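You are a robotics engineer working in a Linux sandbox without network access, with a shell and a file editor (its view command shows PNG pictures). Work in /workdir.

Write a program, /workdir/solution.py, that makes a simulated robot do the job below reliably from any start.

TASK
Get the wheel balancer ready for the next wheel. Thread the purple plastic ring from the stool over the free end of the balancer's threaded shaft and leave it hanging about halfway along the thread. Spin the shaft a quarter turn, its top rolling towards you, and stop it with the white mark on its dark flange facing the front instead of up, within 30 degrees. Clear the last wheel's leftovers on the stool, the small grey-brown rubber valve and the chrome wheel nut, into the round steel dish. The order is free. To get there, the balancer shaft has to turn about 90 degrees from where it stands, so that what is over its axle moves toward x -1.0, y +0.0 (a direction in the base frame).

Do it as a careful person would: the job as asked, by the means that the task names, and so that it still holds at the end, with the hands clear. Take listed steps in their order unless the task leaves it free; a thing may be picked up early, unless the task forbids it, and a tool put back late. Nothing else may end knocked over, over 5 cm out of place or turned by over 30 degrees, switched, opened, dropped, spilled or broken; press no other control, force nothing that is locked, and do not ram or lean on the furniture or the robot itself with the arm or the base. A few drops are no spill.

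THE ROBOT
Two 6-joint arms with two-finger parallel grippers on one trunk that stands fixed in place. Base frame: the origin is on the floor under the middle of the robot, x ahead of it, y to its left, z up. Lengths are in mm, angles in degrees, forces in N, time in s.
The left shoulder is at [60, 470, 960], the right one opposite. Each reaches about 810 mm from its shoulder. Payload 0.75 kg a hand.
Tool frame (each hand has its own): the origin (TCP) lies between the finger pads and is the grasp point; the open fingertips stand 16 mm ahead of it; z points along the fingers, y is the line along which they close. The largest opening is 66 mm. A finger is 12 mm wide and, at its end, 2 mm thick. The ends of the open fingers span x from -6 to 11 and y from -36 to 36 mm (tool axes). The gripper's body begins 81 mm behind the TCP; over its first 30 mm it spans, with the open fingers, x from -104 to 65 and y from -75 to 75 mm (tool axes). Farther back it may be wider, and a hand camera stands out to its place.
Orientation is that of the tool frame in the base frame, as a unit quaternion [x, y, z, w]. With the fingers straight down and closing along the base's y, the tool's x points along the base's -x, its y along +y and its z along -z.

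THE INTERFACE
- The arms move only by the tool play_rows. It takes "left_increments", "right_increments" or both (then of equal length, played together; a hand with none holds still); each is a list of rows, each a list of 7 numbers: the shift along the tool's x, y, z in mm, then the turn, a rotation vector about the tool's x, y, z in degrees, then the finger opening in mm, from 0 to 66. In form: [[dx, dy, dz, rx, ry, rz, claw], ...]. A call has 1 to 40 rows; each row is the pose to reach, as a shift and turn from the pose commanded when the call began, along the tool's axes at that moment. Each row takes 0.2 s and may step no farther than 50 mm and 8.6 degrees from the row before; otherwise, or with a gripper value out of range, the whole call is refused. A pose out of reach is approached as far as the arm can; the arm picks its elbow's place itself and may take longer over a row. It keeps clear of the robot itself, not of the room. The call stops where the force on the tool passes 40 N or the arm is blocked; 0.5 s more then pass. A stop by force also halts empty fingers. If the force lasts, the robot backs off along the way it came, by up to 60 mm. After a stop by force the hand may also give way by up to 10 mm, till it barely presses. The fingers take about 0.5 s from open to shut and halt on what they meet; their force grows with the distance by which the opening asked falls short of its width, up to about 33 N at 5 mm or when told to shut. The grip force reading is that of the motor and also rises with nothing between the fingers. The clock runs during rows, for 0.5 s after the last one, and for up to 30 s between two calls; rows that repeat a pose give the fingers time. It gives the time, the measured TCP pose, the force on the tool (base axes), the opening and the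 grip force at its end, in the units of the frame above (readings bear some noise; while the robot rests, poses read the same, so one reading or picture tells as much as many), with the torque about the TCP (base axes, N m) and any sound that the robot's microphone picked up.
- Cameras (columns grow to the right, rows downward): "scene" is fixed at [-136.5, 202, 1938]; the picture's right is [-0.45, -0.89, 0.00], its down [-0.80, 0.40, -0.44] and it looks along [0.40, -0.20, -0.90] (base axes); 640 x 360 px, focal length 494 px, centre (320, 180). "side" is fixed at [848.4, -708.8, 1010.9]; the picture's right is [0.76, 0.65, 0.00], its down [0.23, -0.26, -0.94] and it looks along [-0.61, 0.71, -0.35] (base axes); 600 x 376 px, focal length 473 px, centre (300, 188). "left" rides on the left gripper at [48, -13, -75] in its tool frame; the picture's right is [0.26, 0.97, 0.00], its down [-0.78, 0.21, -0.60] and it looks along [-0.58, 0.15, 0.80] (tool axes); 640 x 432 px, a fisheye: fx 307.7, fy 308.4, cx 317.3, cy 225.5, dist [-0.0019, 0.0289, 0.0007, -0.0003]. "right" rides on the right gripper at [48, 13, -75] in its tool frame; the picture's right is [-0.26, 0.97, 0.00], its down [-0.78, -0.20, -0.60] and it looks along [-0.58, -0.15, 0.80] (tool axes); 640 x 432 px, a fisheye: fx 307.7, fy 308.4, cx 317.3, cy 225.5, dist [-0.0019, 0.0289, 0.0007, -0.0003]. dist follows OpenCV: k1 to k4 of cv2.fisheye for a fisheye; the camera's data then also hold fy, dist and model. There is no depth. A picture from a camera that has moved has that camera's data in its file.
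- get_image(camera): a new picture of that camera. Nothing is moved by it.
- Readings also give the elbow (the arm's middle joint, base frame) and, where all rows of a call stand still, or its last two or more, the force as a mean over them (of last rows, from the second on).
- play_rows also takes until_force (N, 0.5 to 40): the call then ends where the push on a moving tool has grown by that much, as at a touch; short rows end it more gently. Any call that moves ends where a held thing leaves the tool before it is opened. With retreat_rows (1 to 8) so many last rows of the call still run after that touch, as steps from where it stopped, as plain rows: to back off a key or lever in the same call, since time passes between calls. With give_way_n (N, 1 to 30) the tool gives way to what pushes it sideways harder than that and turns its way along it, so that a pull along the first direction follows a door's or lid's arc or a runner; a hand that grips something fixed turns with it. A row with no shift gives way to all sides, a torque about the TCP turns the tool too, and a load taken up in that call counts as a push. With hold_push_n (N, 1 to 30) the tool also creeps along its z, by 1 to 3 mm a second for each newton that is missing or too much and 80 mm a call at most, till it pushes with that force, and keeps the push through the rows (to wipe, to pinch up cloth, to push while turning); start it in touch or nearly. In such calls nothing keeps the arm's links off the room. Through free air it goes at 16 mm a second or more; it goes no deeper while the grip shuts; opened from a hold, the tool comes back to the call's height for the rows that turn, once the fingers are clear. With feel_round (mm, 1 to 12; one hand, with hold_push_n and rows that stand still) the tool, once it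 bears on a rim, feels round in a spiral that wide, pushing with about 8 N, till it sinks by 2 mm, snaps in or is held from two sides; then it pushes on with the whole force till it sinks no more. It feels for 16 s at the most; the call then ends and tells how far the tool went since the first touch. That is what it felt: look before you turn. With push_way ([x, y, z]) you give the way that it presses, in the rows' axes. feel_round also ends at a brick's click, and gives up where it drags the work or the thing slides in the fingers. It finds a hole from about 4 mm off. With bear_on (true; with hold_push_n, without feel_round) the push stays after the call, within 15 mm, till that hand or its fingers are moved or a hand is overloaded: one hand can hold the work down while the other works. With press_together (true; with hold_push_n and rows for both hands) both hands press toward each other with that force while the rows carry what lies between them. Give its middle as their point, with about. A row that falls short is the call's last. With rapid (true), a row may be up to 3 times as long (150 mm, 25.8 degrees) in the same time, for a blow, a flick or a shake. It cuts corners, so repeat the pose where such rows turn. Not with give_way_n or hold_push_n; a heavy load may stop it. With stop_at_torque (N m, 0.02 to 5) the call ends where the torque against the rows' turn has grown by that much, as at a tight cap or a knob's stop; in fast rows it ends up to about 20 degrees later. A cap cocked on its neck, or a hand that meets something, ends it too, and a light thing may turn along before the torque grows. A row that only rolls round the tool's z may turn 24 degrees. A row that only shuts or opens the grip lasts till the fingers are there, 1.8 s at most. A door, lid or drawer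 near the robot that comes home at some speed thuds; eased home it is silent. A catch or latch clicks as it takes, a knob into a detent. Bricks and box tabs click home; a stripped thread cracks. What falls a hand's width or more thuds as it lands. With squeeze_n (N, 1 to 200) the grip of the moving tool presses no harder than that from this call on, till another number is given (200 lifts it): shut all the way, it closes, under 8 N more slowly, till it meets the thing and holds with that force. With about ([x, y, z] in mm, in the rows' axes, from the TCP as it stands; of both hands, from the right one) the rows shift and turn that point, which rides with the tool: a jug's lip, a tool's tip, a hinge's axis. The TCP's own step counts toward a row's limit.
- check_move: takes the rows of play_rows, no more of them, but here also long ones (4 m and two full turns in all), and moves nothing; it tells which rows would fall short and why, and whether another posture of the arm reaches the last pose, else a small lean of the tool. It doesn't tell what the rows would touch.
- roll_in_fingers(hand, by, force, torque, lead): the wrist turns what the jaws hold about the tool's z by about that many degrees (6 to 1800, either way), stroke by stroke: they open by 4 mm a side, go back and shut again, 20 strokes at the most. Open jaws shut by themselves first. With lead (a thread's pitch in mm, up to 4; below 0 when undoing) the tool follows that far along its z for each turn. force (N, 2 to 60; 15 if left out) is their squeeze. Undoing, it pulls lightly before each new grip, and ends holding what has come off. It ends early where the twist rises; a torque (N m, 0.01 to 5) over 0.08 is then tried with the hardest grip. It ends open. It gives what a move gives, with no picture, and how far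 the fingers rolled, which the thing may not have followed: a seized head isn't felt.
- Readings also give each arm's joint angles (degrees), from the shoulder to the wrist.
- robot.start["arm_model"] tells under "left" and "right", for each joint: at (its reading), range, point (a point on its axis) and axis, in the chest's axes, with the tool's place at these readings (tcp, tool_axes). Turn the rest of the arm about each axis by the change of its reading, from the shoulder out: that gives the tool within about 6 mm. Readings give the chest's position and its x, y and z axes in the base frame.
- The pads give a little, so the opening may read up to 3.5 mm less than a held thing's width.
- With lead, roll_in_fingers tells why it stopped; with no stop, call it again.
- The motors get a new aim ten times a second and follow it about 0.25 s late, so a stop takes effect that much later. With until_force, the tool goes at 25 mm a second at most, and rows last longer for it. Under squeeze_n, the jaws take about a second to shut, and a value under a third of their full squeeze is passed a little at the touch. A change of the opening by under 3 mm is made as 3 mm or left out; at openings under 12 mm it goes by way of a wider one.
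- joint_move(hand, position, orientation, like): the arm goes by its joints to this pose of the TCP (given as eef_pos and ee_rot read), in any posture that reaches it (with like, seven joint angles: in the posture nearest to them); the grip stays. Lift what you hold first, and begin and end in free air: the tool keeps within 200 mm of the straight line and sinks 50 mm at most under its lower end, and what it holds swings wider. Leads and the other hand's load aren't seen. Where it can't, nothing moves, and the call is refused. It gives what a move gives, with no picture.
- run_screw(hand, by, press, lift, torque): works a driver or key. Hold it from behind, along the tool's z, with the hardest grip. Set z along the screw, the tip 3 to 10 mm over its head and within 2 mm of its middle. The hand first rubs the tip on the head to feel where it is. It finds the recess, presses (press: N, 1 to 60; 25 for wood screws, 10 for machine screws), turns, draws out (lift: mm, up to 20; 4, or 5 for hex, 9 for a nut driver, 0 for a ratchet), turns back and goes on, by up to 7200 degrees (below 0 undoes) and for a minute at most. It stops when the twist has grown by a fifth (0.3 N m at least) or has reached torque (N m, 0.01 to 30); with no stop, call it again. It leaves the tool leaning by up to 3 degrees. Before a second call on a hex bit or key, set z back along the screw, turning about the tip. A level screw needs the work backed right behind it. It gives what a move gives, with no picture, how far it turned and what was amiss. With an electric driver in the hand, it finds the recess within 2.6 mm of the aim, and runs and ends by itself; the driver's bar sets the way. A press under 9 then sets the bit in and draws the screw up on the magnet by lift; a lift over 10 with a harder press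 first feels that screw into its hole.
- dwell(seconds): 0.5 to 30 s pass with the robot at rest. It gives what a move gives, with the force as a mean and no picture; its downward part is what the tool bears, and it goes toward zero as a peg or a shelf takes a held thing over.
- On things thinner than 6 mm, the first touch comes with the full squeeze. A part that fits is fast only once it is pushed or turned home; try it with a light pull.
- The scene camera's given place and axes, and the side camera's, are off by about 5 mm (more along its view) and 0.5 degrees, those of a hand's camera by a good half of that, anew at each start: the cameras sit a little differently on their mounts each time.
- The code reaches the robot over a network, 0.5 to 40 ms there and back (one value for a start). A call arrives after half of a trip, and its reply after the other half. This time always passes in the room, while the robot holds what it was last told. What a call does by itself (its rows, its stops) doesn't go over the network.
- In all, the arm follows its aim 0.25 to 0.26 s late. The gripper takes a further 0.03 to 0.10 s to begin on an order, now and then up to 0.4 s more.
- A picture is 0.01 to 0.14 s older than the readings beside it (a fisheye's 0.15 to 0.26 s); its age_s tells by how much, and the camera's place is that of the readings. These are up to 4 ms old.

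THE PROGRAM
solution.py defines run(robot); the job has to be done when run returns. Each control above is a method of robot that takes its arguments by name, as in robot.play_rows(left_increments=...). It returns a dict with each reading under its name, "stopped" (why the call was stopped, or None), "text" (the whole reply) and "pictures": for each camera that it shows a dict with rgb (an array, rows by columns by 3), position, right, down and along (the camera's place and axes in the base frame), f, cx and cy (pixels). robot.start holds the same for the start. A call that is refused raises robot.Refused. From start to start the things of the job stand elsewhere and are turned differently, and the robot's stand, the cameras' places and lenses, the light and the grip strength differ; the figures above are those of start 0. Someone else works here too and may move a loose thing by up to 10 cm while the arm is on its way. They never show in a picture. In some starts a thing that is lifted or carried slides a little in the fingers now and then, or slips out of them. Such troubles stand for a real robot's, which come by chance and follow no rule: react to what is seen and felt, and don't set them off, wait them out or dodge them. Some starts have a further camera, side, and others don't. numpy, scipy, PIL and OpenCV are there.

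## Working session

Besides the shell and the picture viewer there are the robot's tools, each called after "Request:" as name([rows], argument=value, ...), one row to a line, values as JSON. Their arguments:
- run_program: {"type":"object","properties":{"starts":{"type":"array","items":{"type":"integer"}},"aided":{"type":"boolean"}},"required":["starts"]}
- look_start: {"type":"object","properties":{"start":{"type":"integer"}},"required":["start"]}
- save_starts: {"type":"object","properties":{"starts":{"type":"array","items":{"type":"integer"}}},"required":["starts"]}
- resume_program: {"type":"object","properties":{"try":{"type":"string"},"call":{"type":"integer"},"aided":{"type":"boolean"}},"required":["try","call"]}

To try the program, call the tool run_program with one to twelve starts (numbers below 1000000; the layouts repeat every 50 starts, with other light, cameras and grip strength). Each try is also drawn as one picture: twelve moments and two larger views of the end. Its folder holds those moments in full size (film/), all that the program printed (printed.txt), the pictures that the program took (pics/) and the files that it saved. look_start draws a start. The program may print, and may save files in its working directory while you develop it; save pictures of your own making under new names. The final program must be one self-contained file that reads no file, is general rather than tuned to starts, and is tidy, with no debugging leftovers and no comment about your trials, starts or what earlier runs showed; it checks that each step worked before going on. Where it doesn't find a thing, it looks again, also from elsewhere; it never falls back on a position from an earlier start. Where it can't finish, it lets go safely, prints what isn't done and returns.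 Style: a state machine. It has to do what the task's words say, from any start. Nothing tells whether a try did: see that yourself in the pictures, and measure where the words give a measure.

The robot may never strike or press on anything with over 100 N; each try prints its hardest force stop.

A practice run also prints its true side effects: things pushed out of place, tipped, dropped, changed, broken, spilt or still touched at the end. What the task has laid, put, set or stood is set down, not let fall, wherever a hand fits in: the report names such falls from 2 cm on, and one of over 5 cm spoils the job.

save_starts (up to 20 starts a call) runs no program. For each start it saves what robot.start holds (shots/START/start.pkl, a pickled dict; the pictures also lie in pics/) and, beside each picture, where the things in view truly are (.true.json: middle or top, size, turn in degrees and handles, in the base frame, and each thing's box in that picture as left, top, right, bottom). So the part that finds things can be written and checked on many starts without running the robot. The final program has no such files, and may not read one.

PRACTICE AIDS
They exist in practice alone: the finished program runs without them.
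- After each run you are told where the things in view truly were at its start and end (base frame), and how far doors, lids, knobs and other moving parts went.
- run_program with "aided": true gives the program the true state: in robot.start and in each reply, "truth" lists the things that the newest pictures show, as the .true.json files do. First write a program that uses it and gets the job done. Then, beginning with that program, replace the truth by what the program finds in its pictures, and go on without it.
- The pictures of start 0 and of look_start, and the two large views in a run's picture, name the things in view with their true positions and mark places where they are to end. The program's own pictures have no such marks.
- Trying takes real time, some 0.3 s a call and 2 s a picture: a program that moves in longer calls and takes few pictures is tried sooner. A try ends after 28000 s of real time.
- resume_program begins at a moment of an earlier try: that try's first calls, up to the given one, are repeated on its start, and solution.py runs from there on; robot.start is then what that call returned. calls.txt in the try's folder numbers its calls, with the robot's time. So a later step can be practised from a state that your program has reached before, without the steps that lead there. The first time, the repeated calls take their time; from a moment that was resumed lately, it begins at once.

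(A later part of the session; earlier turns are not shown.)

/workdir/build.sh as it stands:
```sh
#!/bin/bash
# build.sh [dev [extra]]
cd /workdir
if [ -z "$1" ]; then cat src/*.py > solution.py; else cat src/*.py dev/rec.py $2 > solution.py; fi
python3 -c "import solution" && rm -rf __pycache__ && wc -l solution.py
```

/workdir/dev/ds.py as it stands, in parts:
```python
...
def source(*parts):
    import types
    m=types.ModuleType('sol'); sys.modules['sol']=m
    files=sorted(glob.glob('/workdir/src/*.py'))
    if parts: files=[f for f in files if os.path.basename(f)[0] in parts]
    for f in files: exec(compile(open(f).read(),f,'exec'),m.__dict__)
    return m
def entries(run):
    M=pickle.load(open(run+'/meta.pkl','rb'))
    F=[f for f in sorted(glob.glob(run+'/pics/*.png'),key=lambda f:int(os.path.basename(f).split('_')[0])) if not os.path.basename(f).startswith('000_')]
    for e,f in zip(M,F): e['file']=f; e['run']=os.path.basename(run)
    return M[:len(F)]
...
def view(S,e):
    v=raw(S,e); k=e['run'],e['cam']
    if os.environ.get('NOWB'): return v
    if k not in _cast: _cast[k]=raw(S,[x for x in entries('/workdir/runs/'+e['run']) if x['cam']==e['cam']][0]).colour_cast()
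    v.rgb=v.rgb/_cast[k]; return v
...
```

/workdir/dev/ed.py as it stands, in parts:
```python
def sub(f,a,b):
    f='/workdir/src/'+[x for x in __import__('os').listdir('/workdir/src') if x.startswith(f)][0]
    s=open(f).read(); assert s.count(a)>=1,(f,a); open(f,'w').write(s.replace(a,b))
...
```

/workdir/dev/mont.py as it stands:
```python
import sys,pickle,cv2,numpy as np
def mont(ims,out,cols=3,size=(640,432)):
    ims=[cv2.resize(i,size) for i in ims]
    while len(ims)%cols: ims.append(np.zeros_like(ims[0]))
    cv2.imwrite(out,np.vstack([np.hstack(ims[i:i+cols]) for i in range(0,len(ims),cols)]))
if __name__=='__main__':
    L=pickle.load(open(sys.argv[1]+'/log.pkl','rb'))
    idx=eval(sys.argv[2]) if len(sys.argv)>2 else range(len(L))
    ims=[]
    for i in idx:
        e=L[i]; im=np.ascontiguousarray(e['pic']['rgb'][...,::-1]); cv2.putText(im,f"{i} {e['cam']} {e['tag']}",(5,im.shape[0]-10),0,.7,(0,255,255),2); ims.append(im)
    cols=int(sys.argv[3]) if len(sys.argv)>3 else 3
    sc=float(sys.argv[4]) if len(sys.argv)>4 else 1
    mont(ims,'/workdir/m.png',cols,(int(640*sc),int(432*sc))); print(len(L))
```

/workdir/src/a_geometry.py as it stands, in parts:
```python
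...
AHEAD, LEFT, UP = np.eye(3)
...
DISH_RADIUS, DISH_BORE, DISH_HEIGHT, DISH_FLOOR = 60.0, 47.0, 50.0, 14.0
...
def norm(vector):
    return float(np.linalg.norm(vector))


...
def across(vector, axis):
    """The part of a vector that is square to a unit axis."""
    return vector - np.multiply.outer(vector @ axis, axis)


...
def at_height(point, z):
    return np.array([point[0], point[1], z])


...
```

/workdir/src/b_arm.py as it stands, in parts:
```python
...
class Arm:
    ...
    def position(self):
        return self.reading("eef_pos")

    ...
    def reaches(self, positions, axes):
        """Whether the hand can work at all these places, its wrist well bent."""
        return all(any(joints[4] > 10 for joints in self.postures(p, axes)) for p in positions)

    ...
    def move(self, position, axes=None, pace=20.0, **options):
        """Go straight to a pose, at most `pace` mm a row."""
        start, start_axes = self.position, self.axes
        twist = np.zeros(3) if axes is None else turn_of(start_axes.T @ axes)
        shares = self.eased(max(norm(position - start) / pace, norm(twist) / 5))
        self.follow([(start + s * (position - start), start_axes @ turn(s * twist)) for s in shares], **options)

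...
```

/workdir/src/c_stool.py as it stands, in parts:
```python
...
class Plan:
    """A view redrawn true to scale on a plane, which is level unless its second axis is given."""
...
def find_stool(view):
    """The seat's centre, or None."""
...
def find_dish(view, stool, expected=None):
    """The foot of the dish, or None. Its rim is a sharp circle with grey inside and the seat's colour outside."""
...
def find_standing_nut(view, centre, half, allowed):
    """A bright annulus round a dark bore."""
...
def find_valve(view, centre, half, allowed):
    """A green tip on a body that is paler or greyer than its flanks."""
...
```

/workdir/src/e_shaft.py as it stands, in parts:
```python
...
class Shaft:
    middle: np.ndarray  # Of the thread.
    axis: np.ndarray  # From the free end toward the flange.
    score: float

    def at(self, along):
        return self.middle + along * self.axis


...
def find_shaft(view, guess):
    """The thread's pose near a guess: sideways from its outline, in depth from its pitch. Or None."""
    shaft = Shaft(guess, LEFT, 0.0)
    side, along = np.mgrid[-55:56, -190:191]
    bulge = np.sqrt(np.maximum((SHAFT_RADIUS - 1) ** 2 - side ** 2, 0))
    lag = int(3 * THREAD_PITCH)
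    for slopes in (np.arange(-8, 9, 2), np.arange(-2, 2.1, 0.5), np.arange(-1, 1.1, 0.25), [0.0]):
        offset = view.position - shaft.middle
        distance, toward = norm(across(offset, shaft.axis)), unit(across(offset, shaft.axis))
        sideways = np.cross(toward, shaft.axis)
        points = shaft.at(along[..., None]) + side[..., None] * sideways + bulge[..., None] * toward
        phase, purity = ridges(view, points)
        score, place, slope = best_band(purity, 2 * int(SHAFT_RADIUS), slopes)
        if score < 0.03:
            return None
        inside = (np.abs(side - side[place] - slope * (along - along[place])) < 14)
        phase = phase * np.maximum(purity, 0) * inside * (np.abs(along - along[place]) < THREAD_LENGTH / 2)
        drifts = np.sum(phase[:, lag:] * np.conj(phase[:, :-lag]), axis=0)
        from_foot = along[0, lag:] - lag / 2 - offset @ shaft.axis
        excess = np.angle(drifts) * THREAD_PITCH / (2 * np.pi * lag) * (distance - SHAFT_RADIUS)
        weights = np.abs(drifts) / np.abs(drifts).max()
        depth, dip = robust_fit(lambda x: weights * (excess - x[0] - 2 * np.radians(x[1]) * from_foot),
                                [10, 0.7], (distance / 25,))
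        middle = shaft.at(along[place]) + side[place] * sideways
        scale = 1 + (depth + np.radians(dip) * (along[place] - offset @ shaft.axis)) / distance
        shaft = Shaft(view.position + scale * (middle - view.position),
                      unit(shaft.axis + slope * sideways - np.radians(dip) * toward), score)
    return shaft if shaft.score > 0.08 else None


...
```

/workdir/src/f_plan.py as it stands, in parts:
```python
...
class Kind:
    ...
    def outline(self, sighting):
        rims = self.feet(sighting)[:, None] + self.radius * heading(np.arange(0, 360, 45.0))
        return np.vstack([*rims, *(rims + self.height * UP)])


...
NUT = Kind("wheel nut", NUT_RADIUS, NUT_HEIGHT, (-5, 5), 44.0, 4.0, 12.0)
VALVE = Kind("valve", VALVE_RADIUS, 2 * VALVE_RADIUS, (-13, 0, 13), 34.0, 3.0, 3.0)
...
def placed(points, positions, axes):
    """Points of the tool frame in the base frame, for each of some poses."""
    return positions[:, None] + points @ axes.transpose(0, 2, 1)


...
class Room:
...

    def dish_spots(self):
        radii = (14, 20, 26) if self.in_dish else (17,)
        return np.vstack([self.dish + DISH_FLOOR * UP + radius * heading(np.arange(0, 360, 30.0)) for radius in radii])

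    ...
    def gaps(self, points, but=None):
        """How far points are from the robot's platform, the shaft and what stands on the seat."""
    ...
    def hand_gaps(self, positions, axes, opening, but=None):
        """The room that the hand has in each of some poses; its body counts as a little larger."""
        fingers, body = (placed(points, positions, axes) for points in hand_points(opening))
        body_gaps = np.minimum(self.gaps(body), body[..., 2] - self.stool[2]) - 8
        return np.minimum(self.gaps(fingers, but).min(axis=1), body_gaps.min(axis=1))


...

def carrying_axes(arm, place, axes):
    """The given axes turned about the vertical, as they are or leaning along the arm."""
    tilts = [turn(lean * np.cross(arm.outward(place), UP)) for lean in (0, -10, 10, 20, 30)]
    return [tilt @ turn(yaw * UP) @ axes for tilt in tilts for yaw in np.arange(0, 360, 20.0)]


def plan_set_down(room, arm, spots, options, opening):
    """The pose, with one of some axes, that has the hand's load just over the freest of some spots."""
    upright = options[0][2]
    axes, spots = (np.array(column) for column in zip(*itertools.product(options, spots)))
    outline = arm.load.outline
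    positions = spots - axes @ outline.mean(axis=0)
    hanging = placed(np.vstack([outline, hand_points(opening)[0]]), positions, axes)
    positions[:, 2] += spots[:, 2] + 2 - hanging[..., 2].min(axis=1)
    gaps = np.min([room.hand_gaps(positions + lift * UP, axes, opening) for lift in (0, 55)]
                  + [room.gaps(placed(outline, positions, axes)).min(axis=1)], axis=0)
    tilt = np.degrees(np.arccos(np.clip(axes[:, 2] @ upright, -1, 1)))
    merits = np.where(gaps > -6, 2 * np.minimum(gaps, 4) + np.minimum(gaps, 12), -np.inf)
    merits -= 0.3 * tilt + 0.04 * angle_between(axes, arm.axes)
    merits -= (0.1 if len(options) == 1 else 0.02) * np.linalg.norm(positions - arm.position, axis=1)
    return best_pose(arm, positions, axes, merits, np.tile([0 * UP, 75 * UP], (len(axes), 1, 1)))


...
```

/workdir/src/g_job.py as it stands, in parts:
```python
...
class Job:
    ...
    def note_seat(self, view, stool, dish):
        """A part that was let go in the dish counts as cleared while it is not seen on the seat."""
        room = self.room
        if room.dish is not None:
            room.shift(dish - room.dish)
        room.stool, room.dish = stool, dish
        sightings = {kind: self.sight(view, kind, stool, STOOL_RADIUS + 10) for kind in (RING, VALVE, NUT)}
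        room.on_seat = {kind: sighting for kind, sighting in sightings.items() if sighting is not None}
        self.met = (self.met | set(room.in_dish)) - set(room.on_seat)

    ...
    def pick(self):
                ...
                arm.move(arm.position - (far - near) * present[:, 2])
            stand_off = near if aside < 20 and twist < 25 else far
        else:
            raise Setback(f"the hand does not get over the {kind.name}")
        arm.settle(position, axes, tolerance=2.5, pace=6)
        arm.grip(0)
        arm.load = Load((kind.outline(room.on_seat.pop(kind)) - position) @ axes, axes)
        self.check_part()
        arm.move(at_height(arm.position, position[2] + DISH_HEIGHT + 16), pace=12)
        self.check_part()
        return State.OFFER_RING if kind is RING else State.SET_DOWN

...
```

```bash
cd /workdir && cat dev/ds.py dev/ed.py && cat dev/t_valve.py
```

```text
import sys,glob,json,pickle,os,cv2,numpy as np
sys.path.insert(0,'/workdir/dev')
from mont import mont
np.set_printoptions(precision=1, suppress=True, linewidth=190)
def source(*parts):
    import types
    m=types.ModuleType('sol'); sys.modules['sol']=m
    files=sorted(glob.glob('/workdir/src/*.py'))
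    if parts: files=[f for f in files if os.path.basename(f)[0] in parts]
    for f in files: exec(compile(open(f).read(),f,'exec'),m.__dict__)
    return m
def entries(run):
    M=pickle.load(open(run+'/meta.pkl','rb'))
    F=[f for f in sorted(glob.glob(run+'/pics/*.png'),key=lambda f:int(os.path.basename(f).split('_')[0])) if not os.path.basename(f).startswith('000_')]
    for e,f in zip(M,F): e['file']=f; e['run']=os.path.basename(run)
    return M[:len(F)]
def everything(pattern,tag=None,cam=None):
    out=[]
    for p in pattern.split(','):
      for r in sorted(glob.glob('/workdir/runs/'+p),key=lambda r:(r.split('/')[-1][:3],int(r.split('start')[-1].split('_')[0]))):
        if os.path.exists(r+'/meta.pkl'):
            out+=[e for e in entries(r) if (tag is None or any(t in e['tag'] for t in tag.split('|'))) and (cam is None or e['cam']==cam)]
    return out
def picture(e):
    d=json.load(open(e['file'][:-4]+'.json')); d['rgb']=cv2.imread(e['file'])[...,::-1].copy(); return d
_cast={}
def view(S,e):
    v=raw(S,e); k=e['run'],e['cam']
    if os.environ.get('NOWB'): return v
    if k not in _cast: _cast[k]=raw(S,[x for x in entries('/workdir/runs/'+e['run']) if x['cam']==e['cam']][0]).colour_cast()
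    v.rgb=v.rgb/_cast[k]; return v
def raw(S,e):
    from scipy.spatial.transform import Rotation
    r=e['r']; c=e['cam']
    return S.View(picture(e),np.array(r[c+'_eef_pos'],float),Rotation.from_quat(r[c+'_ee_rot']).as_matrix(),float(r[c+'_width']))
def bgr(e,label=True):
    im=cv2.imread(e['file'])
    if label: cv2.putText(im,f"{e['run']} {os.path.basename(e['file'])[:3]} {e['tag']}",(40,425),0,.55,(0,255,255),1)
    return im
def dots(im,px,col=(0,255,0),r=0):
    for u,v in np.asarray(px).reshape(-1,2):
        if np.isfinite(u+v) and abs(u)<1e4 and abs(v)<1e4: cv2.circle(im,(int(round(u)),int(round(v))),r,col,-1)
if __name__=='__main__':
    E=everything(sys.argv[1],sys.argv[2] if len(sys.argv)>2 and sys.argv[2] else None)
    if len(sys.argv)>5: E=eval('E['+sys.argv[5]+']')
    cols=int(sys.argv[3]) if len(sys.argv)>3 else 3; sc=float(sys.argv[4]) if len(sys.argv)>4 else 1
    mont([bgr(e) for e in E],'/workdir/m.png',cols,(int(640*sc),int(432*sc))); print(len(E))
def sub(f,a,b):
    f='/workdir/src/'+[x for x in __import__('os').listdir('/workdir/src') if x.startswith(f)][0]
    s=open(f).read(); assert s.count(a)>=1,(f,a); open(f,'w').write(s.replace(a,b))
def between(f,a,b,new):
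    f='/workdir/src/'+[x for x in __import__('os').listdir('/workdir/src') if x.startswith(f)][0]
    s=open(f).read(); i=s.index(a); j=s.index(b,i) if b else len(s); open(f,'w').write(s[:i]+new+s[j:])
import sys; sys.path.insert(0,'/workdir/dev')
from ds import *
from multiprocessing import Pool
cv2.setNumThreads(1)
S=source()
E=[e for e in everything(sys.argv[1],'pick valve','right') if 'perished snap-in valve' in e['truth'] and 'mount' in e]
def one(e):
    v=view(S,e); v.position+=v.tool_axes@e['mount']
    t=e['truth']['perished snap-in valve']; c=np.array(t['centre'])
    s=S.find_valve(v,S.at_height(c,635),45,lambda p:np.linalg.norm((p-c)[...,:2],axis=-1)<45)
    a=(np.degrees(np.arctan2(s.axis[1],s.axis[0]))-t['yaw']-90+180)%360-180
    return dict(run=e['run'],f=os.path.basename(e['file'])[:3],tilt=t['tilt'],a=a,d=(s.centre-c)@v.tool_axes,score=s.score,e=e,s=s,z=c[2])
with Pool(2) as p: R=[r for r in p.map(one,E) if r['z']<648 and (r['tilt']<20 or r['tilt']>150)]
for r in R:
    if r['tilt']>150: r['a']=(r['a']+90)%180-90
A=np.array([r['a'] for r in R]); print(len(R),'axis err pct',np.percentile(np.abs(A),[50,80,90,95,100]),'lateral',np.percentile([abs(r['d'][1]) for r in R],[50,80,90,95,100]),'score',100*np.percentile([r['score'] for r in R],[0,2,5,50]))
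ims=[]
for r in sorted(R,key=lambda r:-abs(r['a']))[:24]:
    e=r['e']; v=view(S,e); v.position+=v.tool_axes@e['mount']; s=r['s']
    p=S.Plan(v,s.centre+9*S.UP,44,0.4); im=np.clip(255*(p.rgb[...,::-1]/255)**.7,0,255).astype(np.uint8).copy()
    for k in (-22,22): cv2.circle(im,(int(110+k*s.axis[1]/.4),int(110+k*s.axis[0]/.4)),3,(0,0,255) if k>0 else (0,255,0),-1)
    cv2.putText(im,f"{r['run'][1:3]}_{r['run'][9:]} {r['f']} a{r['a']:.0f} t{r['tilt']} {r['score']:.2f}",(2,12),0,.42,(0,255,255),1); ims.append(im)
mont(ims,'/workdir/m.png',8,(221,221))
```

```bash
cd /workdir && cat > dev/t_indish.py <<'EOF'
import sys; sys.path.insert(0,'/workdir/dev')
from ds import *
from multiprocessing import Pool
cv2.setNumThreads(1)
S=source()
E=[]
for pat in sys.argv[1].split(','):
  for r in sorted(glob.glob('/workdir/runs/'+pat)):
    st=set(); last=None
    for e in entries(r):
        if e['tag'].startswith('set_down'): st=st|{'valve' if 'valve' in e['tag'] else 'nut'}
        if e['tag'].startswith('survey') and e['cam']=='right' and last is not None: e['in']=set(st); E.append(e)
        if e['cam']=='right': last=e
def one(e):
    v=view(S,e); v.position+=v.tool_axes@e['mount']
    stool=S.find_stool(v)
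    dish=None if stool is None else S.find_dish(v,stool)
    if dish is None: return None
    c=dish+14*S.UP; ok=lambda p:np.linalg.norm((p-c)[...,:2],axis=-1)<44
    a=S.find_valve(v,c,45,ok); b=S.find_standing_nut(v,c,45,ok)
    p=S.Plan(v,c+15*S.UP,75,0.7); im=np.clip(p.rgb[...,::-1],0,255).astype(np.uint8).copy()
    cv2.putText(im,f"{e['run'][9:]} {''.join(x[0] for x in e['in'])} v{a.score:.2f} n{b.score:.2f}",(2,12),0,.45,(0,255,255),1)
    return dict(e=e,v=a.score,n=b.score,im=im)
with Pool(4) as p: R=[r for r in p.map(one,E) if r]
np.set_printoptions(precision=2)
for k,n in (('v','valve'),('n','nut')):
    print(n,'in ',np.sort([r[k] for r in R if n in r['e']['in']]))
    print(n,'out',np.sort([r[k] for r in R if n not in r['e']['in']]))
mont([r['im'] for r in R if len(r['e']['in'])==2][:24],'/workdir/m.png',6,(215,215))
EOF
nproc; time python3 dev/t_indish.py '020_*,024_*,019_*'
```

```text
2
valve in  [0.3  0.33 0.34 0.35 0.36 0.36 0.36 0.37 0.38 0.38 0.38 0.39 0.4  0.42 0.42 0.42 0.42 0.42 0.42 0.42 0.43 0.43 0.43 0.43 0.44 0.44 0.44 0.44 0.44 0.44 0.45 0.45 0.45 0.45 0.45 0.45 0.46
 0.46 0.46 0.46 0.46 0.46 0.46 0.46 0.46 0.46 0.46 0.46 0.46 0.46 0.46 0.46 0.47 0.47 0.47 0.47 0.47 0.47 0.47 0.47 0.47 0.47 0.48 0.48 0.48 0.48 0.48 0.48 0.48 0.48 0.49 0.49 0.49 0.49
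 0.49 0.49 0.49 0.49 0.5  0.5  0.5  0.5  0.5  0.51 0.51 0.51 0.51 0.52 0.52 0.52 0.53 0.53 0.53 0.53 0.53 0.53 0.53 0.54 0.54 0.55 0.55 0.55 0.56 0.56]
valve out [0.01 0.01 0.01 0.01 0.01 0.01 0.01 0.01 0.01 0.01 0.01 0.01 0.01 0.01 0.01 0.01 0.01 0.01 0.01 0.01 0.01 0.01 0.01 0.01 0.01 0.01 0.01 0.01 0.01 0.01 0.01 0.01 0.02 0.02 0.02 0.02 0.02
 0.02 0.02 0.02 0.02 0.02 0.02 0.02 0.02 0.02 0.02 0.02 0.02 0.02 0.02 0.02 0.02 0.02 0.02 0.02 0.02 0.02 0.02 0.02 0.02 0.02 0.02 0.02 0.02 0.02 0.02 0.02 0.02 0.02 0.02 0.02 0.02 0.02
 0.02 0.02 0.02 0.02 0.02 0.02 0.02 0.02 0.02 0.02 0.02 0.02 0.02 0.02 0.02 0.02 0.02 0.03 0.03 0.03 0.03 0.03 0.03 0.03 0.03 0.03 0.03 0.03 0.03 0.03 0.03 0.03 0.03 0.03 0.03 0.03 0.03
 0.03 0.03 0.03 0.03 0.03 0.03 0.03 0.03 0.03 0.04 0.04 0.04 0.04 0.04 0.06]
nut in  [0.16 0.27 0.44 0.44 0.5  0.51 0.56 0.56 0.56 0.59 0.6  0.6  0.6  0.61 0.62 0.64 0.67 0.7  0.71 0.71 0.71 0.72 0.72 0.73 0.73 0.73 0.74 0.76 0.77 0.77 0.77 0.78 0.81 0.84 0.87 0.88 0.89
 0.91 0.93 0.97 1.26 1.32 1.35]
nut out [0.02 0.03 0.04 0.04 0.04 0.04 0.04 0.04 0.05 0.05 0.05 0.05 0.05 0.05 0.05 0.05 0.05 0.05 0.05 0.06 0.06 0.06 0.06 0.06 0.06 0.06 0.06 0.06 0.06 0.06 0.06 0.07 0.07 0.07 0.07 0.07 0.07
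 0.07 0.07 0.07 0.07 0.07 0.07 0.08 0.08 0.08 0.08 0.08 0.08 0.08 0.08 0.08 0.08 0.08 0.08 0.08 0.08 0.08 0.08 0.08 0.08 0.09 0.09 0.09 0.09 0.09 0.09 0.09 0.09 0.09 0.09 0.09 0.09 0.09
 0.09 0.09 0.09 0.09 0.09 0.09 0.09 0.09 0.1  0.1  0.1  0.1  0.1  0.1  0.1  0.1  0.1  0.1  0.1  0.1  0.1  0.1  0.1  0.1  0.1  0.1  0.1  0.1  0.1  0.1  0.11 0.11 0.11 0.11 0.11 0.11 0.11
 0.11 0.11 0.11 0.11 0.12 0.12 0.12 0.12 0.12 0.13 0.13 0.14 0.14 0.14 0.15 0.16 0.16 0.17 0.18 0.18 0.18 0.19 0.2  0.2  0.2  0.2  0.2  0.2  0.21 0.21 0.22 0.22 0.22 0.22 0.22 0.22 0.22
 0.23 0.23 0.23 0.24 0.24 0.24 0.24 0.25 0.25 0.25 0.25 0.26 0.27 0.27 0.27 0.27 0.27 0.27 0.28 0.28 0.28 0.28 0.28 0.28 0.29 0.29 0.3  0.3  0.3  0.32 0.32 0.33 0.34 0.34 0.35 0.36 0.39
 0.39 0.41]
real	2m11.128s
user	3m54.449s
sys	0m3.226s
```

View /workdir/m.png

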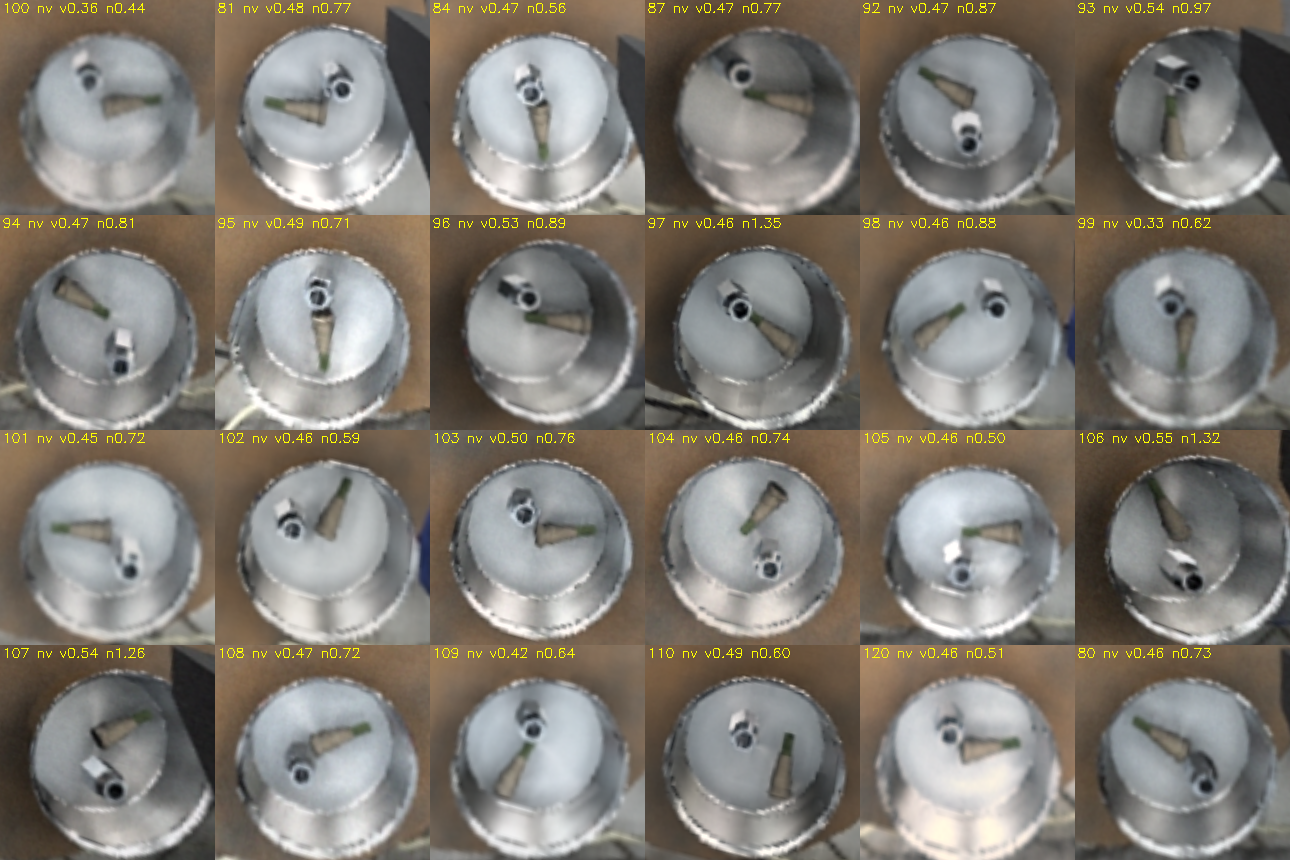

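```bash
cd /workdir && python3 - <<'EOF'
import sys; sys.path.insert(0,'dev')
from ed import *
sub('f','''    def dish_spots(self):''','''    def within_dish(self, points):
        return np.linalg.norm((points - self.dish)[..., :2], axis=-1) < DISH_BORE - 3

    def dish_spots(self):''')
sub('f','''def carrying_axes(arm, place, axes):''','''def plan_lift(room, arm, top):
    """Where to lift the hand's load to: as high as `top`, and in from the seat's edge as far as there is room."""
    inward = across(room.stool - top - arm.axes @ arm.load.outline.mean(axis=0), UP)
    axes = np.tile(arm.axes, (8, 1, 1))

    def gap(end):
        way = np.linspace(arm.position, end, len(axes))
        return min(room.hand_gaps(way, axes, arm.opening).min(), room.gaps(placed(arm.load.outline, way, axes)).min())

    ends = (top + share * inward for share in (0.5, 0.35, 0.2))
    return next((end for end in ends if gap(end) > min(gap(top) - 1, 10) and arm.reaches([end], arm.axes)), top)


def carrying_axes(arm, place, axes):''')
sub('g','''        arm.move(at_height(arm.position, position[2] + DISH_HEIGHT + 16), pace=12)
''','''        arm.move(position + 12 * UP, hold=1, learn=False)
        arm.move(plan_lift(room, arm, position + (DISH_HEIGHT + 16) * UP), pace=12)
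''')
sub('g','''"""A part that was let go in the dish counts as cleared while it is not seen on the seat."""''','''"""A part is cleared once it is gone from the seat, and is seen in the dish or was let go there."""''')
sub('g','''        self.met = (self.met | set(room.in_dish))''','''        for kind, find, least_score in ((VALVE, find_valve, 0.25), (NUT, find_standing_nut, 0.55)):
            sighting = find(view, dish + DISH_FLOOR * UP, DISH_BORE, room.within_dish)
            if sighting.score > least_score:
                room.in_dish[kind] = sighting
        self.met = (self.met | set(room.in_dish))''')
EOF
grep -n "score" src/e_shaft.py src/g_job.py | head -30; ./build.sh dev
```

```text
src/e_shaft.py:7:    score: float
src/e_shaft.py:27:    """The score, grid place and slope of the thread-sized band with the purest ripple."""
src/e_shaft.py:33:        scores = correlate(purity, (stencil / stencil.sum()).astype(np.float32))
src/e_shaft.py:34:        bands.append((float(scores.max()), peak(scores), np.tan(np.radians(slope))))
src/e_shaft.py:41:    score, place, _ = best_band(ridges(view, plan.points)[1], 40, np.arange(-8, 9, 2))
src/e_shaft.py:42:    return plan.points[place] + 14 * unit(plan.points[place] - view.position) if score > 0.06 else None
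src/e_shaft.py:57:        score, place, slope = best_band(purity, 2 * int(SHAFT_RADIUS), slopes)
src/e_shaft.py:58:        if score < 0.03:
src/e_shaft.py:71:                      unit(shaft.axis + slope * sideways - np.radians(dip) * toward), score)
src/e_shaft.py:72:    return shaft if shaft.score > 0.08 else None
src/e_shaft.py:84:        scores = np.mean(np.clip(np.nan_to_num(steps), 0, 0.4), axis=0) - 2 * unevenness
src/e_shaft.py:85:        discs.append((best_of(plan, scores, lambda p: np.linalg.norm(p - guess, axis=-1) < 55), radius))
src/e_shaft.py:86:    face, radius = max(discs, key=lambda pair: pair[0].score)
src/e_shaft.py:88:    if face.score < 0.05 or support < 0.4:
src/g_job.py:155:        self.room.shaft = Shaft(middle, LEFT, shaft.score)
src/g_job.py:249:        for kind, find, least_score in ((VALVE, find_valve, 0.25), (NUT, find_standing_nut, 0.55)):
src/g_job.py:251:            if sighting.score > least_score:
src/g_job.py:270:            return valve if valve.score > 0.25 else None
src/g_job.py:272:        if standing.score > 0.6:
src/g_job.py:275:        return lying if lying.score > 0.05 else None
1707 solution.py
```

```bash
cd /workdir && python3 - <<'EOF'
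import sys; sys.path.insert(0,'dev')
from ed import *
sub('e','''    axis: np.ndarray  # From the free end toward the flange.
    score: float
''','''    axis: np.ndarray  # From the free end toward the flange.
''')
sub('e','Shaft(guess, LEFT, 0.0)','Shaft(guess, LEFT)')
sub('e','np.radians(dip) * toward), score)','np.radians(dip) * toward))')
sub('e','return shaft if shaft.score > 0.08 else None','return shaft if score > 0.08 else None')
sub('g','Shaft(middle, LEFT, shaft.score)','Shaft(middle, LEFT)')
EOF
./build.sh dev
```

```text
1706 solution.py
```

Request:
run_program(starts=[111,121,122,123,124,125,126,127,128,129,130,131])

```text
start 111: the program ran to its end; ended at 254 s after 170 calls; force stops 0; side effects: hub ring purple on the floor; picture: runs/025_start111/film.png
truly, at the start (base frame, mm): purple hub ring middle [348.0, -201.0, 640.0], turned -92.0 degrees; balancer shaft thread top [470.0, 140.0, 718.0], turned 0.0 degrees; balancer shaft middle [470.0, 284.0, 700.0], turned to 0.0 degrees (shut 0.0, open 360.0); perished snap-in valve middle [523.0, -340.0, 644.0], turned -9.0 degrees; top dish top [454.0, -217.0, 649.0], turned -179.0 degrees; chrome wheel nut middle [364.0, -364.0, 650.0], turned -48.0 degrees; steel parts dish middle [454.0, -217.0, 660.0], turned -179.0 degrees; balancer hood middle [766.0, 251.0, 844.0], turned to 72.0 degrees (shut 0.0, open 72.0)
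truly, at the end (base frame, mm): purple hub ring middle [-610.0, 705.0, 31.0], turned 147.0 degrees; balancer shaft thread top [470.0, 140.0, 718.0], turned 0.0 degrees; balancer shaft middle [470.0, 284.0, 700.0], turned to 94.2 degrees (shut 0.0, open 360.0); perished snap-in valve middle [457.0, -197.0, 658.0], turned -7.0 degrees; top dish top [454.0, -217.0, 649.0], turned -179.0 degrees; chrome wheel nut middle [479.0, -217.0, 664.0], turned -69.0 degrees; steel parts dish middle [454.0, -217.0, 660.0], turned -179.0 degrees; workshop stool middle [450.0, -250.0, 318.0], turned -90.0 degrees
truly, parts that move: balancer shaft turns from 0 (shut) to 360 (open) degrees: 0 at the start, 0 to 94.2 on the way, 94.2 at the end; balancer hood turns from 0 (shut) to 72 (open) degrees: 72 at the start, 72 to 72 on the way, 72 at the end; distance gauge arm slides from 0 (shut) to 190 (open) mm: -0 at the start, -0 to -0 on the way, -0 at the end
Setback in OFFER_RING: the ring is not between the fingers
Setback in SURVEY_STOOL: the ring is not in sight
Setback in SURVEY_STOOL: the ring is not in sight
Setback in SURVEY_STOOL: the ring is not in sight
Setback in SURVEY_STOOL: the ring is not in sight
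Not done: the ring does not hang halfway along the thread.

start 121: the program ran to its end; ended at 220 s after 140 calls; force stops 0; side effects: none; picture: runs/025_start121/film.png
truly, at the start (base frame, mm): purple hub ring middle [282.0, -192.0, 640.0], turned 87.0 degrees; balancer shaft thread top [420.0, 190.0, 718.0], turned 0.0 degrees; balancer shaft middle [420.0, 334.0, 700.0], turned to 0.0 degrees (shut 0.0, open 360.0); perished snap-in valve middle [467.0, -287.0, 644.0], turned -164.0 degrees; top dish top [403.0, -121.0, 649.0], turned 167.0 degrees; chrome wheel nut middle [281.0, -264.0, 650.0], turned -74.0 degrees; steel parts dish middle [403.0, -121.0, 660.0], turned 167.0 degrees; balancer hood middle [716.0, 301.0, 844.0], turned to 72.0 degrees (shut 0.0, open 72.0); workshop stool middle [400.0, -200.0, 318.0], turned -90.0 degrees
truly, at the end (base frame, mm): purple hub ring middle [419.0, 176.0, 688.0], turned 2.0 degrees; balancer shaft thread top [420.0, 190.0, 718.0], turned 0.0 degrees; balancer shaft middle [420.0, 334.0, 700.0], turned to 91.5 degrees (shut 0.0, open 360.0); perished snap-in valve middle [411.0, -137.0, 658.0], turned -146.0 degrees; top dish top [403.0, -121.0, 649.0], turned 167.0 degrees; chrome wheel nut middle [427.0, -112.0, 664.0], turned -41.0 degrees; steel parts dish middle [403.0, -121.0, 660.0], turned 167.0 degrees; balancer hood middle [716.0, 301.0, 844.0], turned to 72.0 degrees (shut 0.0, open 72.0)
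truly, parts that move: balancer shaft turns from 0 (shut) to 360 (open) degrees: 0 at the start, 0 to 91.5 on the way, 91.5 at the end; balancer hood turns from 0 (shut) to 72 (open) degrees: 72 at the start, 72 to 72 on the way, 72 at the end; distance gauge arm slides from 0 (shut) to 190 (open) mm: -0 at the start, -0 to -0 on the way, -0 at the end

start 122: the program ran to its end; ended at 301 s after 197 calls; force stops 0; side effects: none; picture: runs/025_start122/film.png
truly, at the start (base frame, mm): purple hub ring middle [325.0, -106.0, 640.0], turned -11.0 degrees; balancer shaft thread top [420.0, 190.0, 718.0], turned 0.0 degrees; balancer shaft middle [420.0, 334.0, 700.0], turned to 0.0 degrees (shut 0.0, open 360.0); perished snap-in valve middle [346.0, -248.0, 644.0], turned -18.0 degrees; top dish top [476.0, -187.0, 649.0], turned 161.0 degrees; chrome wheel nut middle [448.0, -301.0, 650.0], turned 36.0 degrees; steel parts dish middle [476.0, -187.0, 660.0], turned 161.0 degrees; balancer hood middle [716.0, 301.0, 844.0], turned to 72.0 degrees (shut 0.0, open 72.0); workshop stool middle [400.0, -200.0, 318.0], turned -90.0 degrees
truly, at the end (base frame, mm): purple hub ring middle [419.0, 197.0, 688.0], turned 4.0 degrees; balancer shaft thread top [420.0, 190.0, 718.0], turned 0.0 degrees; balancer shaft middle [420.0, 334.0, 700.0], turned to 93.4 degrees (shut 0.0, open 360.0); perished snap-in valve middle [488.0, -164.0, 658.0], turned -35.0 degrees; top dish top [476.0, -186.0, 649.0], turned 162.0 degrees; chrome wheel nut middle [512.0, -177.0, 664.0], turned 78.0 degrees; steel parts dish middle [476.0, -186.0, 660.0], turned 162.0 degrees; balancer hood middle [716.0, 301.0, 844.0], turned to 72.0 degrees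 (shut 0.0, open 72.0)
truly, parts that move: balancer shaft turns from 0 (shut) to 360 (open) degrees: 0 at the start, -0.1 to 93.4 on the way, 93.4 at the end; balancer hood turns from 0 (shut) to 72 (open) degrees: 72 at the start, 72 to 72 on the way, 72 at the end; distance gauge arm slides from 0 (shut) to 190 (open) mm: -0 at the start, -0 to -0 on the way, -0 at the end
Setback in PICK: the ring is no longer where it was seen
Setback in SET_DOWN: the right hand is blocked

start 123: the program ran to its end; ended at 226 s after 146 calls; force stops 0; side effects: none; picture: runs/025_start123/film.png
truly, at the start (base frame, mm): purple hub ring middle [304.0, -163.0, 640.0], turned -156.0 degrees; balancer shaft thread top [420.0, 190.0, 718.0], turned 0.0 degrees; balancer shaft middle [420.0, 334.0, 700.0], turned to 0.0 degrees (shut 0.0, open 360.0); perished snap-in valve middle [338.0, -230.0, 644.0], turned -91.0 degrees; top dish top [464.0, -144.0, 649.0], turned 1.0 degrees; chrome wheel nut middle [499.0, -295.0, 650.0], turned 132.0 degrees; steel parts dish middle [464.0, -144.0, 660.0], turned 1.0 degrees; balancer hood middle [716.0, 301.0, 844.0], turned to 72.0 degrees (shut 0.0, open 72.0); workshop stool middle [400.0, -200.0, 318.0], turned -90.0 degrees
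truly, at the end (base frame, mm): purple hub ring middle [419.0, 193.0, 687.0], turned -175.0 degrees; balancer shaft thread top [420.0, 190.0, 718.0], turned 0.0 degrees; balancer shaft middle [420.0, 334.0, 700.0], turned to 90.8 degrees (shut 0.0, open 360.0); perished snap-in valve middle [483.0, -158.0, 657.0], turned -91.0 degrees; top dish top [464.0, -144.0, 649.0], turned 1.0 degrees; chrome wheel nut middle [485.0, -132.0, 664.0], turned 153.0 degrees; steel parts dish middle [464.0, -144.0, 660.0], turned 1.0 degrees; balancer hood middle [716.0, 301.0, 844.0], turned to 72.0 degrees (shut 0.0, open 72.0)
truly, parts that move: balancer shaft turns from 0 (shut) to 360 (open) degrees: 0 at the start, 0 to 90.8 on the way, 90.8 at the end; balancer hood turns from 0 (shut) to 72 (open) degrees: 72 at the start, 72 to 72 on the way, 72 at the end; distance gauge arm slides from 0 (shut) to 190 (open) mm: -0 at the start, -0 to -0 on the way, -0 at the end

start 124: the program ran to its end; ended at 218 s after 136 calls; force stops 0; side effects: none; picture: runs/025_start124/film.png
truly, at the start (base frame, mm): purple hub ring middle [305.0, -185.0, 640.0], turned 94.0 degrees; balancer shaft thread top [420.0, 140.0, 718.0], turned 0.0 degrees; balancer shaft middle [420.0, 284.0, 700.0], turned to 0.0 degrees (shut 0.0, open 360.0); perished snap-in valve middle [306.0, -281.0, 644.0], turned 52.0 degrees; top dish top [473.0, -225.0, 649.0], turned -93.0 degrees; chrome wheel nut middle [300.0, -347.0, 650.0], turned 146.0 degrees; steel parts dish middle [473.0, -225.0, 660.0], turned -93.0 degrees; balancer hood middle [716.0, 251.0, 844.0], turned to 72.0 degrees (shut 0.0, open 72.0); workshop stool middle [400.0, -250.0, 318.0],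 turned -90.0 degrees
truly, at the end (base frame, mm): purple hub ring middle [424.0, 136.0, 686.0], turned 180.0 degrees; balancer shaft thread top [420.0, 140.0, 718.0], turned 0.0 degrees; balancer shaft middle [420.0, 284.0, 700.0], turned to 92.7 degrees (shut 0.0, open 360.0); perished snap-in valve middle [452.0, -221.0, 658.0], turned 54.0 degrees; top dish top [473.0, -225.0, 649.0], turned -93.0 degrees; chrome wheel nut middle [470.0, -205.0, 664.0], turned 37.0 degrees; steel parts dish middle [473.0, -225.0, 660.0], turned -93.0 degrees; balancer hood middle [716.0, 251.0, 844.0], turned to 72.0 degrees (shut 0.0, open 72.0); workshop stool middle [400.0, -250.0, 318.0], turned -90.0 degrees; distance gauge arm middle [458.0, 592.0, 802.0], slid to -0.0 (shut 0.0, open 190.0)
truly, parts that move: balancer shaft turns from 0 (shut) to 360 (open) degrees: 0 at the start, 0 to 92.7 on the way, 92.7 at the end; balancer hood turns from 0 (shut) to 72 (open) degrees: 72 at the start, 72 to 72 on the way, 72 at the end; distance gauge arm slides from 0 (shut) to 190 (open) mm: -0 at the start, -0 to -0 on the way, -0 at the end

start 125: the program ran to its end; ended at 254 s after 160 calls; force stops 0; side effects: none; picture: runs/025_start125/film.png
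truly, at the start (base frame, mm): purple hub ring middle [267.0, -208.0, 640.0], turned 62.0 degrees; balancer shaft thread top [370.0, 140.0, 718.0], turned 0.0 degrees; balancer shaft middle [370.0, 284.0, 700.0], turned to 0.0 degrees (shut 0.0, open 360.0); perished snap-in valve middle [289.0, -344.0, 644.0], turned 109.0 degrees; top dish top [415.0, -202.0, 649.0], turned 49.0 degrees; chrome wheel nut middle [250.0, -287.0, 650.0], turned 21.0 degrees; steel parts dish middle [415.0, -202.0, 660.0], turned 49.0 degrees; workshop stool middle [350.0, -250.0, 318.0], turned -90.0 degrees; balancer hood middle [666.0, 251.0, 844.0], turned to 72.0 degrees (shut 0.0, open 72.0)
truly, at the end (base frame, mm): purple hub ring middle [372.0, 140.0, 686.0], turned 168.0 degrees; balancer shaft thread top [370.0, 140.0, 718.0], turned 0.0 degrees; balancer shaft middle [370.0, 284.0, 700.0], turned to 94.7 degrees (shut 0.0, open 360.0); perished snap-in valve middle [401.0, -205.0, 657.0], turned 87.0 degrees; top dish top [415.0, -202.0, 649.0], turned 48.0 degrees; chrome wheel nut middle [411.0, -228.0, 659.0], turned 14.0 degrees; steel parts dish middle [415.0, -202.0, 660.0], turned 48.0 degrees; balancer hood middle [666.0, 251.0, 844.0], turned to 72.0 degrees (shut 0.0, open 72.0); workshop stool middle [350.0, -250.0, 318.0], turned -90.0 degrees
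truly, parts that move: balancer shaft turns from 0 (shut) to 360 (open) degrees: 0 at the start, 0 to 94.7 on the way, 94.7 at the end; balancer hood turns from 0 (shut) to 72 (open) degrees: 72 at the start, 72 to 72 on the way, 72 at the end; distance gauge arm slides from 0 (shut) to 190 (open) mm: -0 at the start, -0 to -0 on the way, -0 at the end
Setback in PICK: the ring is no longer where it was seen

start 126: the program ran to its end; ended at 255 s after 157 calls; force stops 0; side effects: none; picture: runs/025_start126/film.png
truly, at the start (base frame, mm): purple hub ring middle [317.0, -178.0, 640.0], turned -1.0 degrees; balancer shaft thread top [420.0, 190.0, 718.0], turned 0.0 degrees; balancer shaft middle [420.0, 334.0, 700.0], turned to 0.0 degrees (shut 0.0, open 360.0); perished snap-in valve middle [350.0, -270.0, 644.0], turned 0.0 degrees; top dish top [447.0, -276.0, 649.0], turned 166.0 degrees; chrome wheel nut middle [301.0, -302.0, 650.0], turned 121.0 degrees; steel parts dish middle [447.0, -276.0, 660.0], turned 166.0 degrees; workshop stool middle [400.0, -200.0, 318.0], turned -90.0 degrees
truly, at the end (base frame, mm): purple hub ring middle [424.0, 188.0, 686.0], turned 4.0 degrees; balancer shaft thread top [420.0, 190.0, 718.0], turned 0.0 degrees; balancer shaft middle [420.0, 334.0, 700.0], turned to 90.9 degrees (shut 0.0, open 360.0); perished snap-in valve middle [457.0, -292.0, 658.0], turned 10.0 degrees; top dish top [447.0, -276.0, 649.0], turned 166.0 degrees; chrome wheel nut middle [440.0, -264.0, 664.0], turned 24.0 degrees; steel parts dish middle [447.0, -276.0, 660.0], turned 166.0 degrees; balancer hood middle [716.0, 301.0, 844.0], turned to 72.0 degrees (shut 0.0, open 72.0)
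truly, parts that move: balancer shaft turns from 0 (shut) to 360 (open) degrees: 0 at the start, 0 to 90.9 on the way, 90.9 at the end; balancer hood turns from 0 (shut) to 72 (open) degrees: 72 at the start, 72 to 72 on the way, 72 at the end; distance gauge arm slides from 0 (shut) to 190 (open) mm: -0 at the start, -0 to -0 on the way, -0 at the end
Setback in PICK: stopped in row 6 (right hand): the held thing left the tool; the commanded pose is now the measured one

start 127: the program ran to its end; ended at 223 s after 140 calls; force stops 0; side effects: none; picture: runs/025_start127/film.png
truly, at the start (base frame, mm): purple hub ring middle [362.0, -127.0, 640.0], turned 180.0 degrees; balancer shaft thread top [420.0, 140.0, 718.0], turned 0.0 degrees; balancer shaft middle [420.0, 284.0, 700.0], turned to 0.0 degrees (shut 0.0, open 360.0); perished snap-in valve middle [301.0, -286.0, 644.0], turned 173.0 degrees; top dish top [475.0, -211.0, 649.0], turned -3.0 degrees; chrome wheel nut middle [500.0, -340.0, 650.0], turned 64.0 degrees; steel parts dish middle [475.0, -211.0, 660.0], turned -3.0 degrees
truly, at the end (base frame, mm): purple hub ring middle [424.0, 137.0, 686.0], turned 176.0 degrees; balancer shaft thread top [420.0, 140.0, 718.0], turned 0.0 degrees; balancer shaft middle [420.0, 284.0, 700.0], turned to 91.9 degrees (shut 0.0, open 360.0); perished snap-in valve middle [486.0, -193.0, 657.0], turned 168.0 degrees; top dish top [475.0, -211.0, 649.0], turned -3.0 degrees; chrome wheel nut middle [463.0, -213.0, 664.0], turned 91.0 degrees; steel parts dish middle [475.0, -211.0, 660.0], turned -3.0 degrees; balancer hood middle [716.0, 251.0, 844.0], turned to 72.0 degrees (shut 0.0, open 72.0); workshop stool middle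 [400.0, -250.0, 318.0], turned -90.0 degrees
truly, parts that move: balancer shaft turns from 0 (shut) to 360 (open) degrees: 0 at the start, 0 to 91.9 on the way, 91.9 at the end; balancer hood turns from 0 (shut) to 72 (open) degrees: 72 at the start, 72 to 72 on the way, 72 at the end; distance gauge arm slides from 0 (shut) to 190 (open) mm: -0 at the start, -0 to -0 on the way, -0 at the end

start 128: the program ran to its end; ended at 254 s after 159 calls; force stops 0; side effects: none; picture: runs/025_start128/film.png
truly, at the start (base frame, mm): purple hub ring middle [431.0, -92.0, 640.0], turned 109.0 degrees; balancer shaft thread top [520.0, 240.0, 718.0], turned 0.0 degrees; balancer shaft middle [520.0, 384.0, 700.0], turned to 0.0 degrees (shut 0.0, open 360.0); perished snap-in valve middle [388.0, -196.0, 644.0], turned -12.0 degrees; top dish top [589.0, -117.0, 649.0], turned 79.0 degrees; chrome wheel nut middle [542.0, -216.0, 650.0], turned 2.0 degrees; steel parts dish middle [589.0, -117.0, 660.0], turned 79.0 degrees; workshop stool middle [500.0, -150.0, 318.0], turned -90.0 degrees
truly, at the end (base frame, mm): purple hub ring middle [521.0, 245.0, 686.0], turned -180.0 degrees; balancer shaft thread top [520.0, 240.0, 718.0], turned 0.0 degrees; balancer shaft middle [520.0, 384.0, 700.0], turned to 93.7 degrees (shut 0.0, open 360.0); perished snap-in valve middle [608.0, -130.0, 657.0], turned -27.0 degrees; top dish top [589.0, -117.0, 649.0], turned 80.0 degrees; chrome wheel nut middle [601.0, -89.0, 659.0], turned 24.0 degrees
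truly, parts that move: balancer shaft turns from 0 (shut) to 360 (open) degrees: 0 at the start, 0 to 93.7 on the way, 93.7 at the end; balancer hood turns from 0 (shut) to 72 (open) degrees: 72 at the start, 72 to 72 on the way, 72 at the end; distance gauge arm slides from 0 (shut) to 190 (open) mm: -0 at the start, -0 to -0 on the way, -0 at the end; wheel balancer main switch turns from 0 (shut) to 90 (open) degrees: 90 at the start, 90 to 90 on the way, 90 at the end
Setback in PICK: stopped in row 6 (right hand): the held thing left the tool; the commanded pose is now the measured one

start 129: the program ran to its end; ended at 274 s after 174 calls; force stops 0; side effects: none; picture: runs/025_start129/film.png
truly, at the start (base frame, mm): purple hub ring middle [335.0, -297.0, 640.0], turned 10.0 degrees; balancer shaft thread top [470.0, 140.0, 718.0], turned 0.0 degrees; balancer shaft middle [470.0, 284.0, 700.0], turned to 0.0 degrees (shut 0.0, open 360.0); perished snap-in valve middle [409.0, -350.0, 644.0], turned -169.0 degrees; top dish top [525.0, -223.0, 649.0], turned 103.0 degrees; chrome wheel nut middle [548.0, -359.0, 650.0], turned -154.0 degrees; steel parts dish middle [525.0, -223.0, 660.0], turned 103.0 degrees; workshop stool middle [450.0, -250.0, 318.0], turned -90.0 degrees
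truly, at the end (base frame, mm): purple hub ring middle [472.0, 137.0, 687.0], turned 1.0 degrees; balancer shaft thread top [470.0, 140.0, 718.0], turned 0.0 degrees; balancer shaft middle [470.0, 284.0, 700.0], turned to 91.6 degrees (shut 0.0, open 360.0); perished snap-in valve middle [524.0, -203.0, 657.0], turned -172.0 degrees; top dish top [525.0, -223.0, 649.0], turned 103.0 degrees; chrome wheel nut middle [505.0, -233.0, 664.0], turned -146.0 degrees; steel parts dish middle [525.0, -223.0, 660.0], turned 103.0 degrees; workshop stool middle [450.0, -250.0, 318.0], turned -90.0 degrees
truly, parts that move: balancer shaft turns from 0 (shut) to 360 (open) degrees: 0 at the start, 0 to 91.6 on the way, 91.6 at the end; balancer hood turns from 0 (shut) to 72 (open) degrees: 72 at the start, 72 to 72 on the way, 72 at the end; distance gauge arm slides from 0 (shut) to 190 (open) mm: -0 at the start, -0 to -0 on the way, -0 at the end
Setback in SET_DOWN: the right hand is blocked

start 130: the program ran to its end; ended at 240 s after 152 calls; force stops 0; side effects: none; picture: runs/025_start130/film.png
truly, at the start (base frame, mm): purple hub ring middle [402.0, -245.0, 640.0], turned -103.0 degrees; balancer shaft thread top [470.0, 190.0, 718.0], turned 0.0 degrees; balancer shaft middle [470.0, 334.0, 700.0], turned to 0.0 degrees (shut 0.0, open 360.0); perished snap-in valve middle [327.0, -280.0, 644.0], turned -10.0 degrees; top dish top [528.0, -147.0, 649.0], turned 84.0 degrees; chrome wheel nut middle [526.0, -277.0, 650.0], turned 71.0 degrees; steel parts dish middle [528.0, -147.0, 660.0], turned 84.0 degrees; workshop stool middle [450.0, -200.0, 318.0], turned -90.0 degrees
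truly, at the end (base frame, mm): purple hub ring middle [472.0, 192.0, 686.0], turned 1.0 degrees; balancer shaft thread top [470.0, 190.0, 718.0], turned 0.0 degrees; balancer shaft middle [470.0, 334.0, 700.0], turned to 88.8 degrees (shut 0.0, open 360.0); perished snap-in valve middle [518.0, -163.0, 658.0], turned -30.0 degrees; top dish top [528.0, -147.0, 649.0], turned 84.0 degrees; chrome wheel nut middle [542.0, -138.0, 664.0], turned 74.0 degrees; steel parts dish middle [528.0, -147.0, 660.0], turned 84.0 degrees
truly, parts that move: balancer shaft turns from 0 (shut) to 360 (open) degrees: 0 at the start, 0 to 88.8 on the way, 88.8 at the end; balancer hood turns from 0 (shut) to 72 (open) degrees: 72 at the start, 72 to 72 on the way, 72 at the end; distance gauge arm slides from 0 (shut) to 190 (open) mm: -0 at the start, -0 to -0 on the way, -0 at the end
Setback in PICK: the ring is no longer where it was seen

start 131: the program ran to its end; ended at 349 s after 223 calls; force stops 0; side effects: none; picture: runs/025_start131/film.png
truly, at the start (base frame, mm): purple hub ring middle [344.0, -136.0, 640.0], turned 6.0 degrees; balancer shaft thread top [470.0, 190.0, 718.0], turned 0.0 degrees; balancer shaft middle [470.0, 334.0, 700.0], turned to 0.0 degrees (shut 0.0, open 360.0); perished snap-in valve middle [357.0, -277.0, 644.0], turned -17.0 degrees; top dish top [495.0, -129.0, 649.0], turned -5.0 degrees; chrome wheel nut middle [437.0, -280.0, 650.0], turned 18.0 degrees; steel parts dish middle [495.0, -129.0, 660.0], turned -5.0 degrees; balancer hood middle [766.0, 301.0, 844.0], turned to 72.0 degrees (shut 0.0, open 72.0); workshop stool middle [450.0, -200.0, 318.0], turned -90.0 degrees
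truly, at the end (base frame, mm): purple hub ring middle [469.0, 192.0, 688.0], turned -3.0 degrees; balancer shaft thread top [470.0, 190.0, 718.0], turned 0.0 degrees; balancer shaft middle [470.0, 334.0, 700.0], turned to 92.3 degrees (shut 0.0, open 360.0); perished snap-in valve middle [504.0, -156.0, 667.0], turned -8.0 degrees; top dish top [495.0, -129.0, 649.0], turned -5.0 degrees; chrome wheel nut middle [475.0, -125.0, 659.0], turned -100.0 degrees; steel parts dish middle [495.0, -129.0, 660.0], turned -5.0 degrees
truly, parts that move: balancer shaft turns from 0 (shut) to 360 (open) degrees: 0 at the start, 0 to 92.3 on the way, 92.3 at the end; balancer hood turns from 0 (shut) to 72 (open) degrees: 72 at the start, 72 to 72 on the way, 72 at the end; distance gauge arm slides from 0 (shut) to 190 (open) mm: -0 at the start, -0 to -0 on the way, -0 at the end
Setback in SET_DOWN: the right hand is blocked
Setback in PICK: stopped in row 7 (right hand): the held thing left the tool; the commanded pose is now the measured one
Setback in PICK: the valve is no longer where it was seen
Setback in PICK: stopped in row 6 (right hand): the held thing left the tool; the commanded pose is now the measured one
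```

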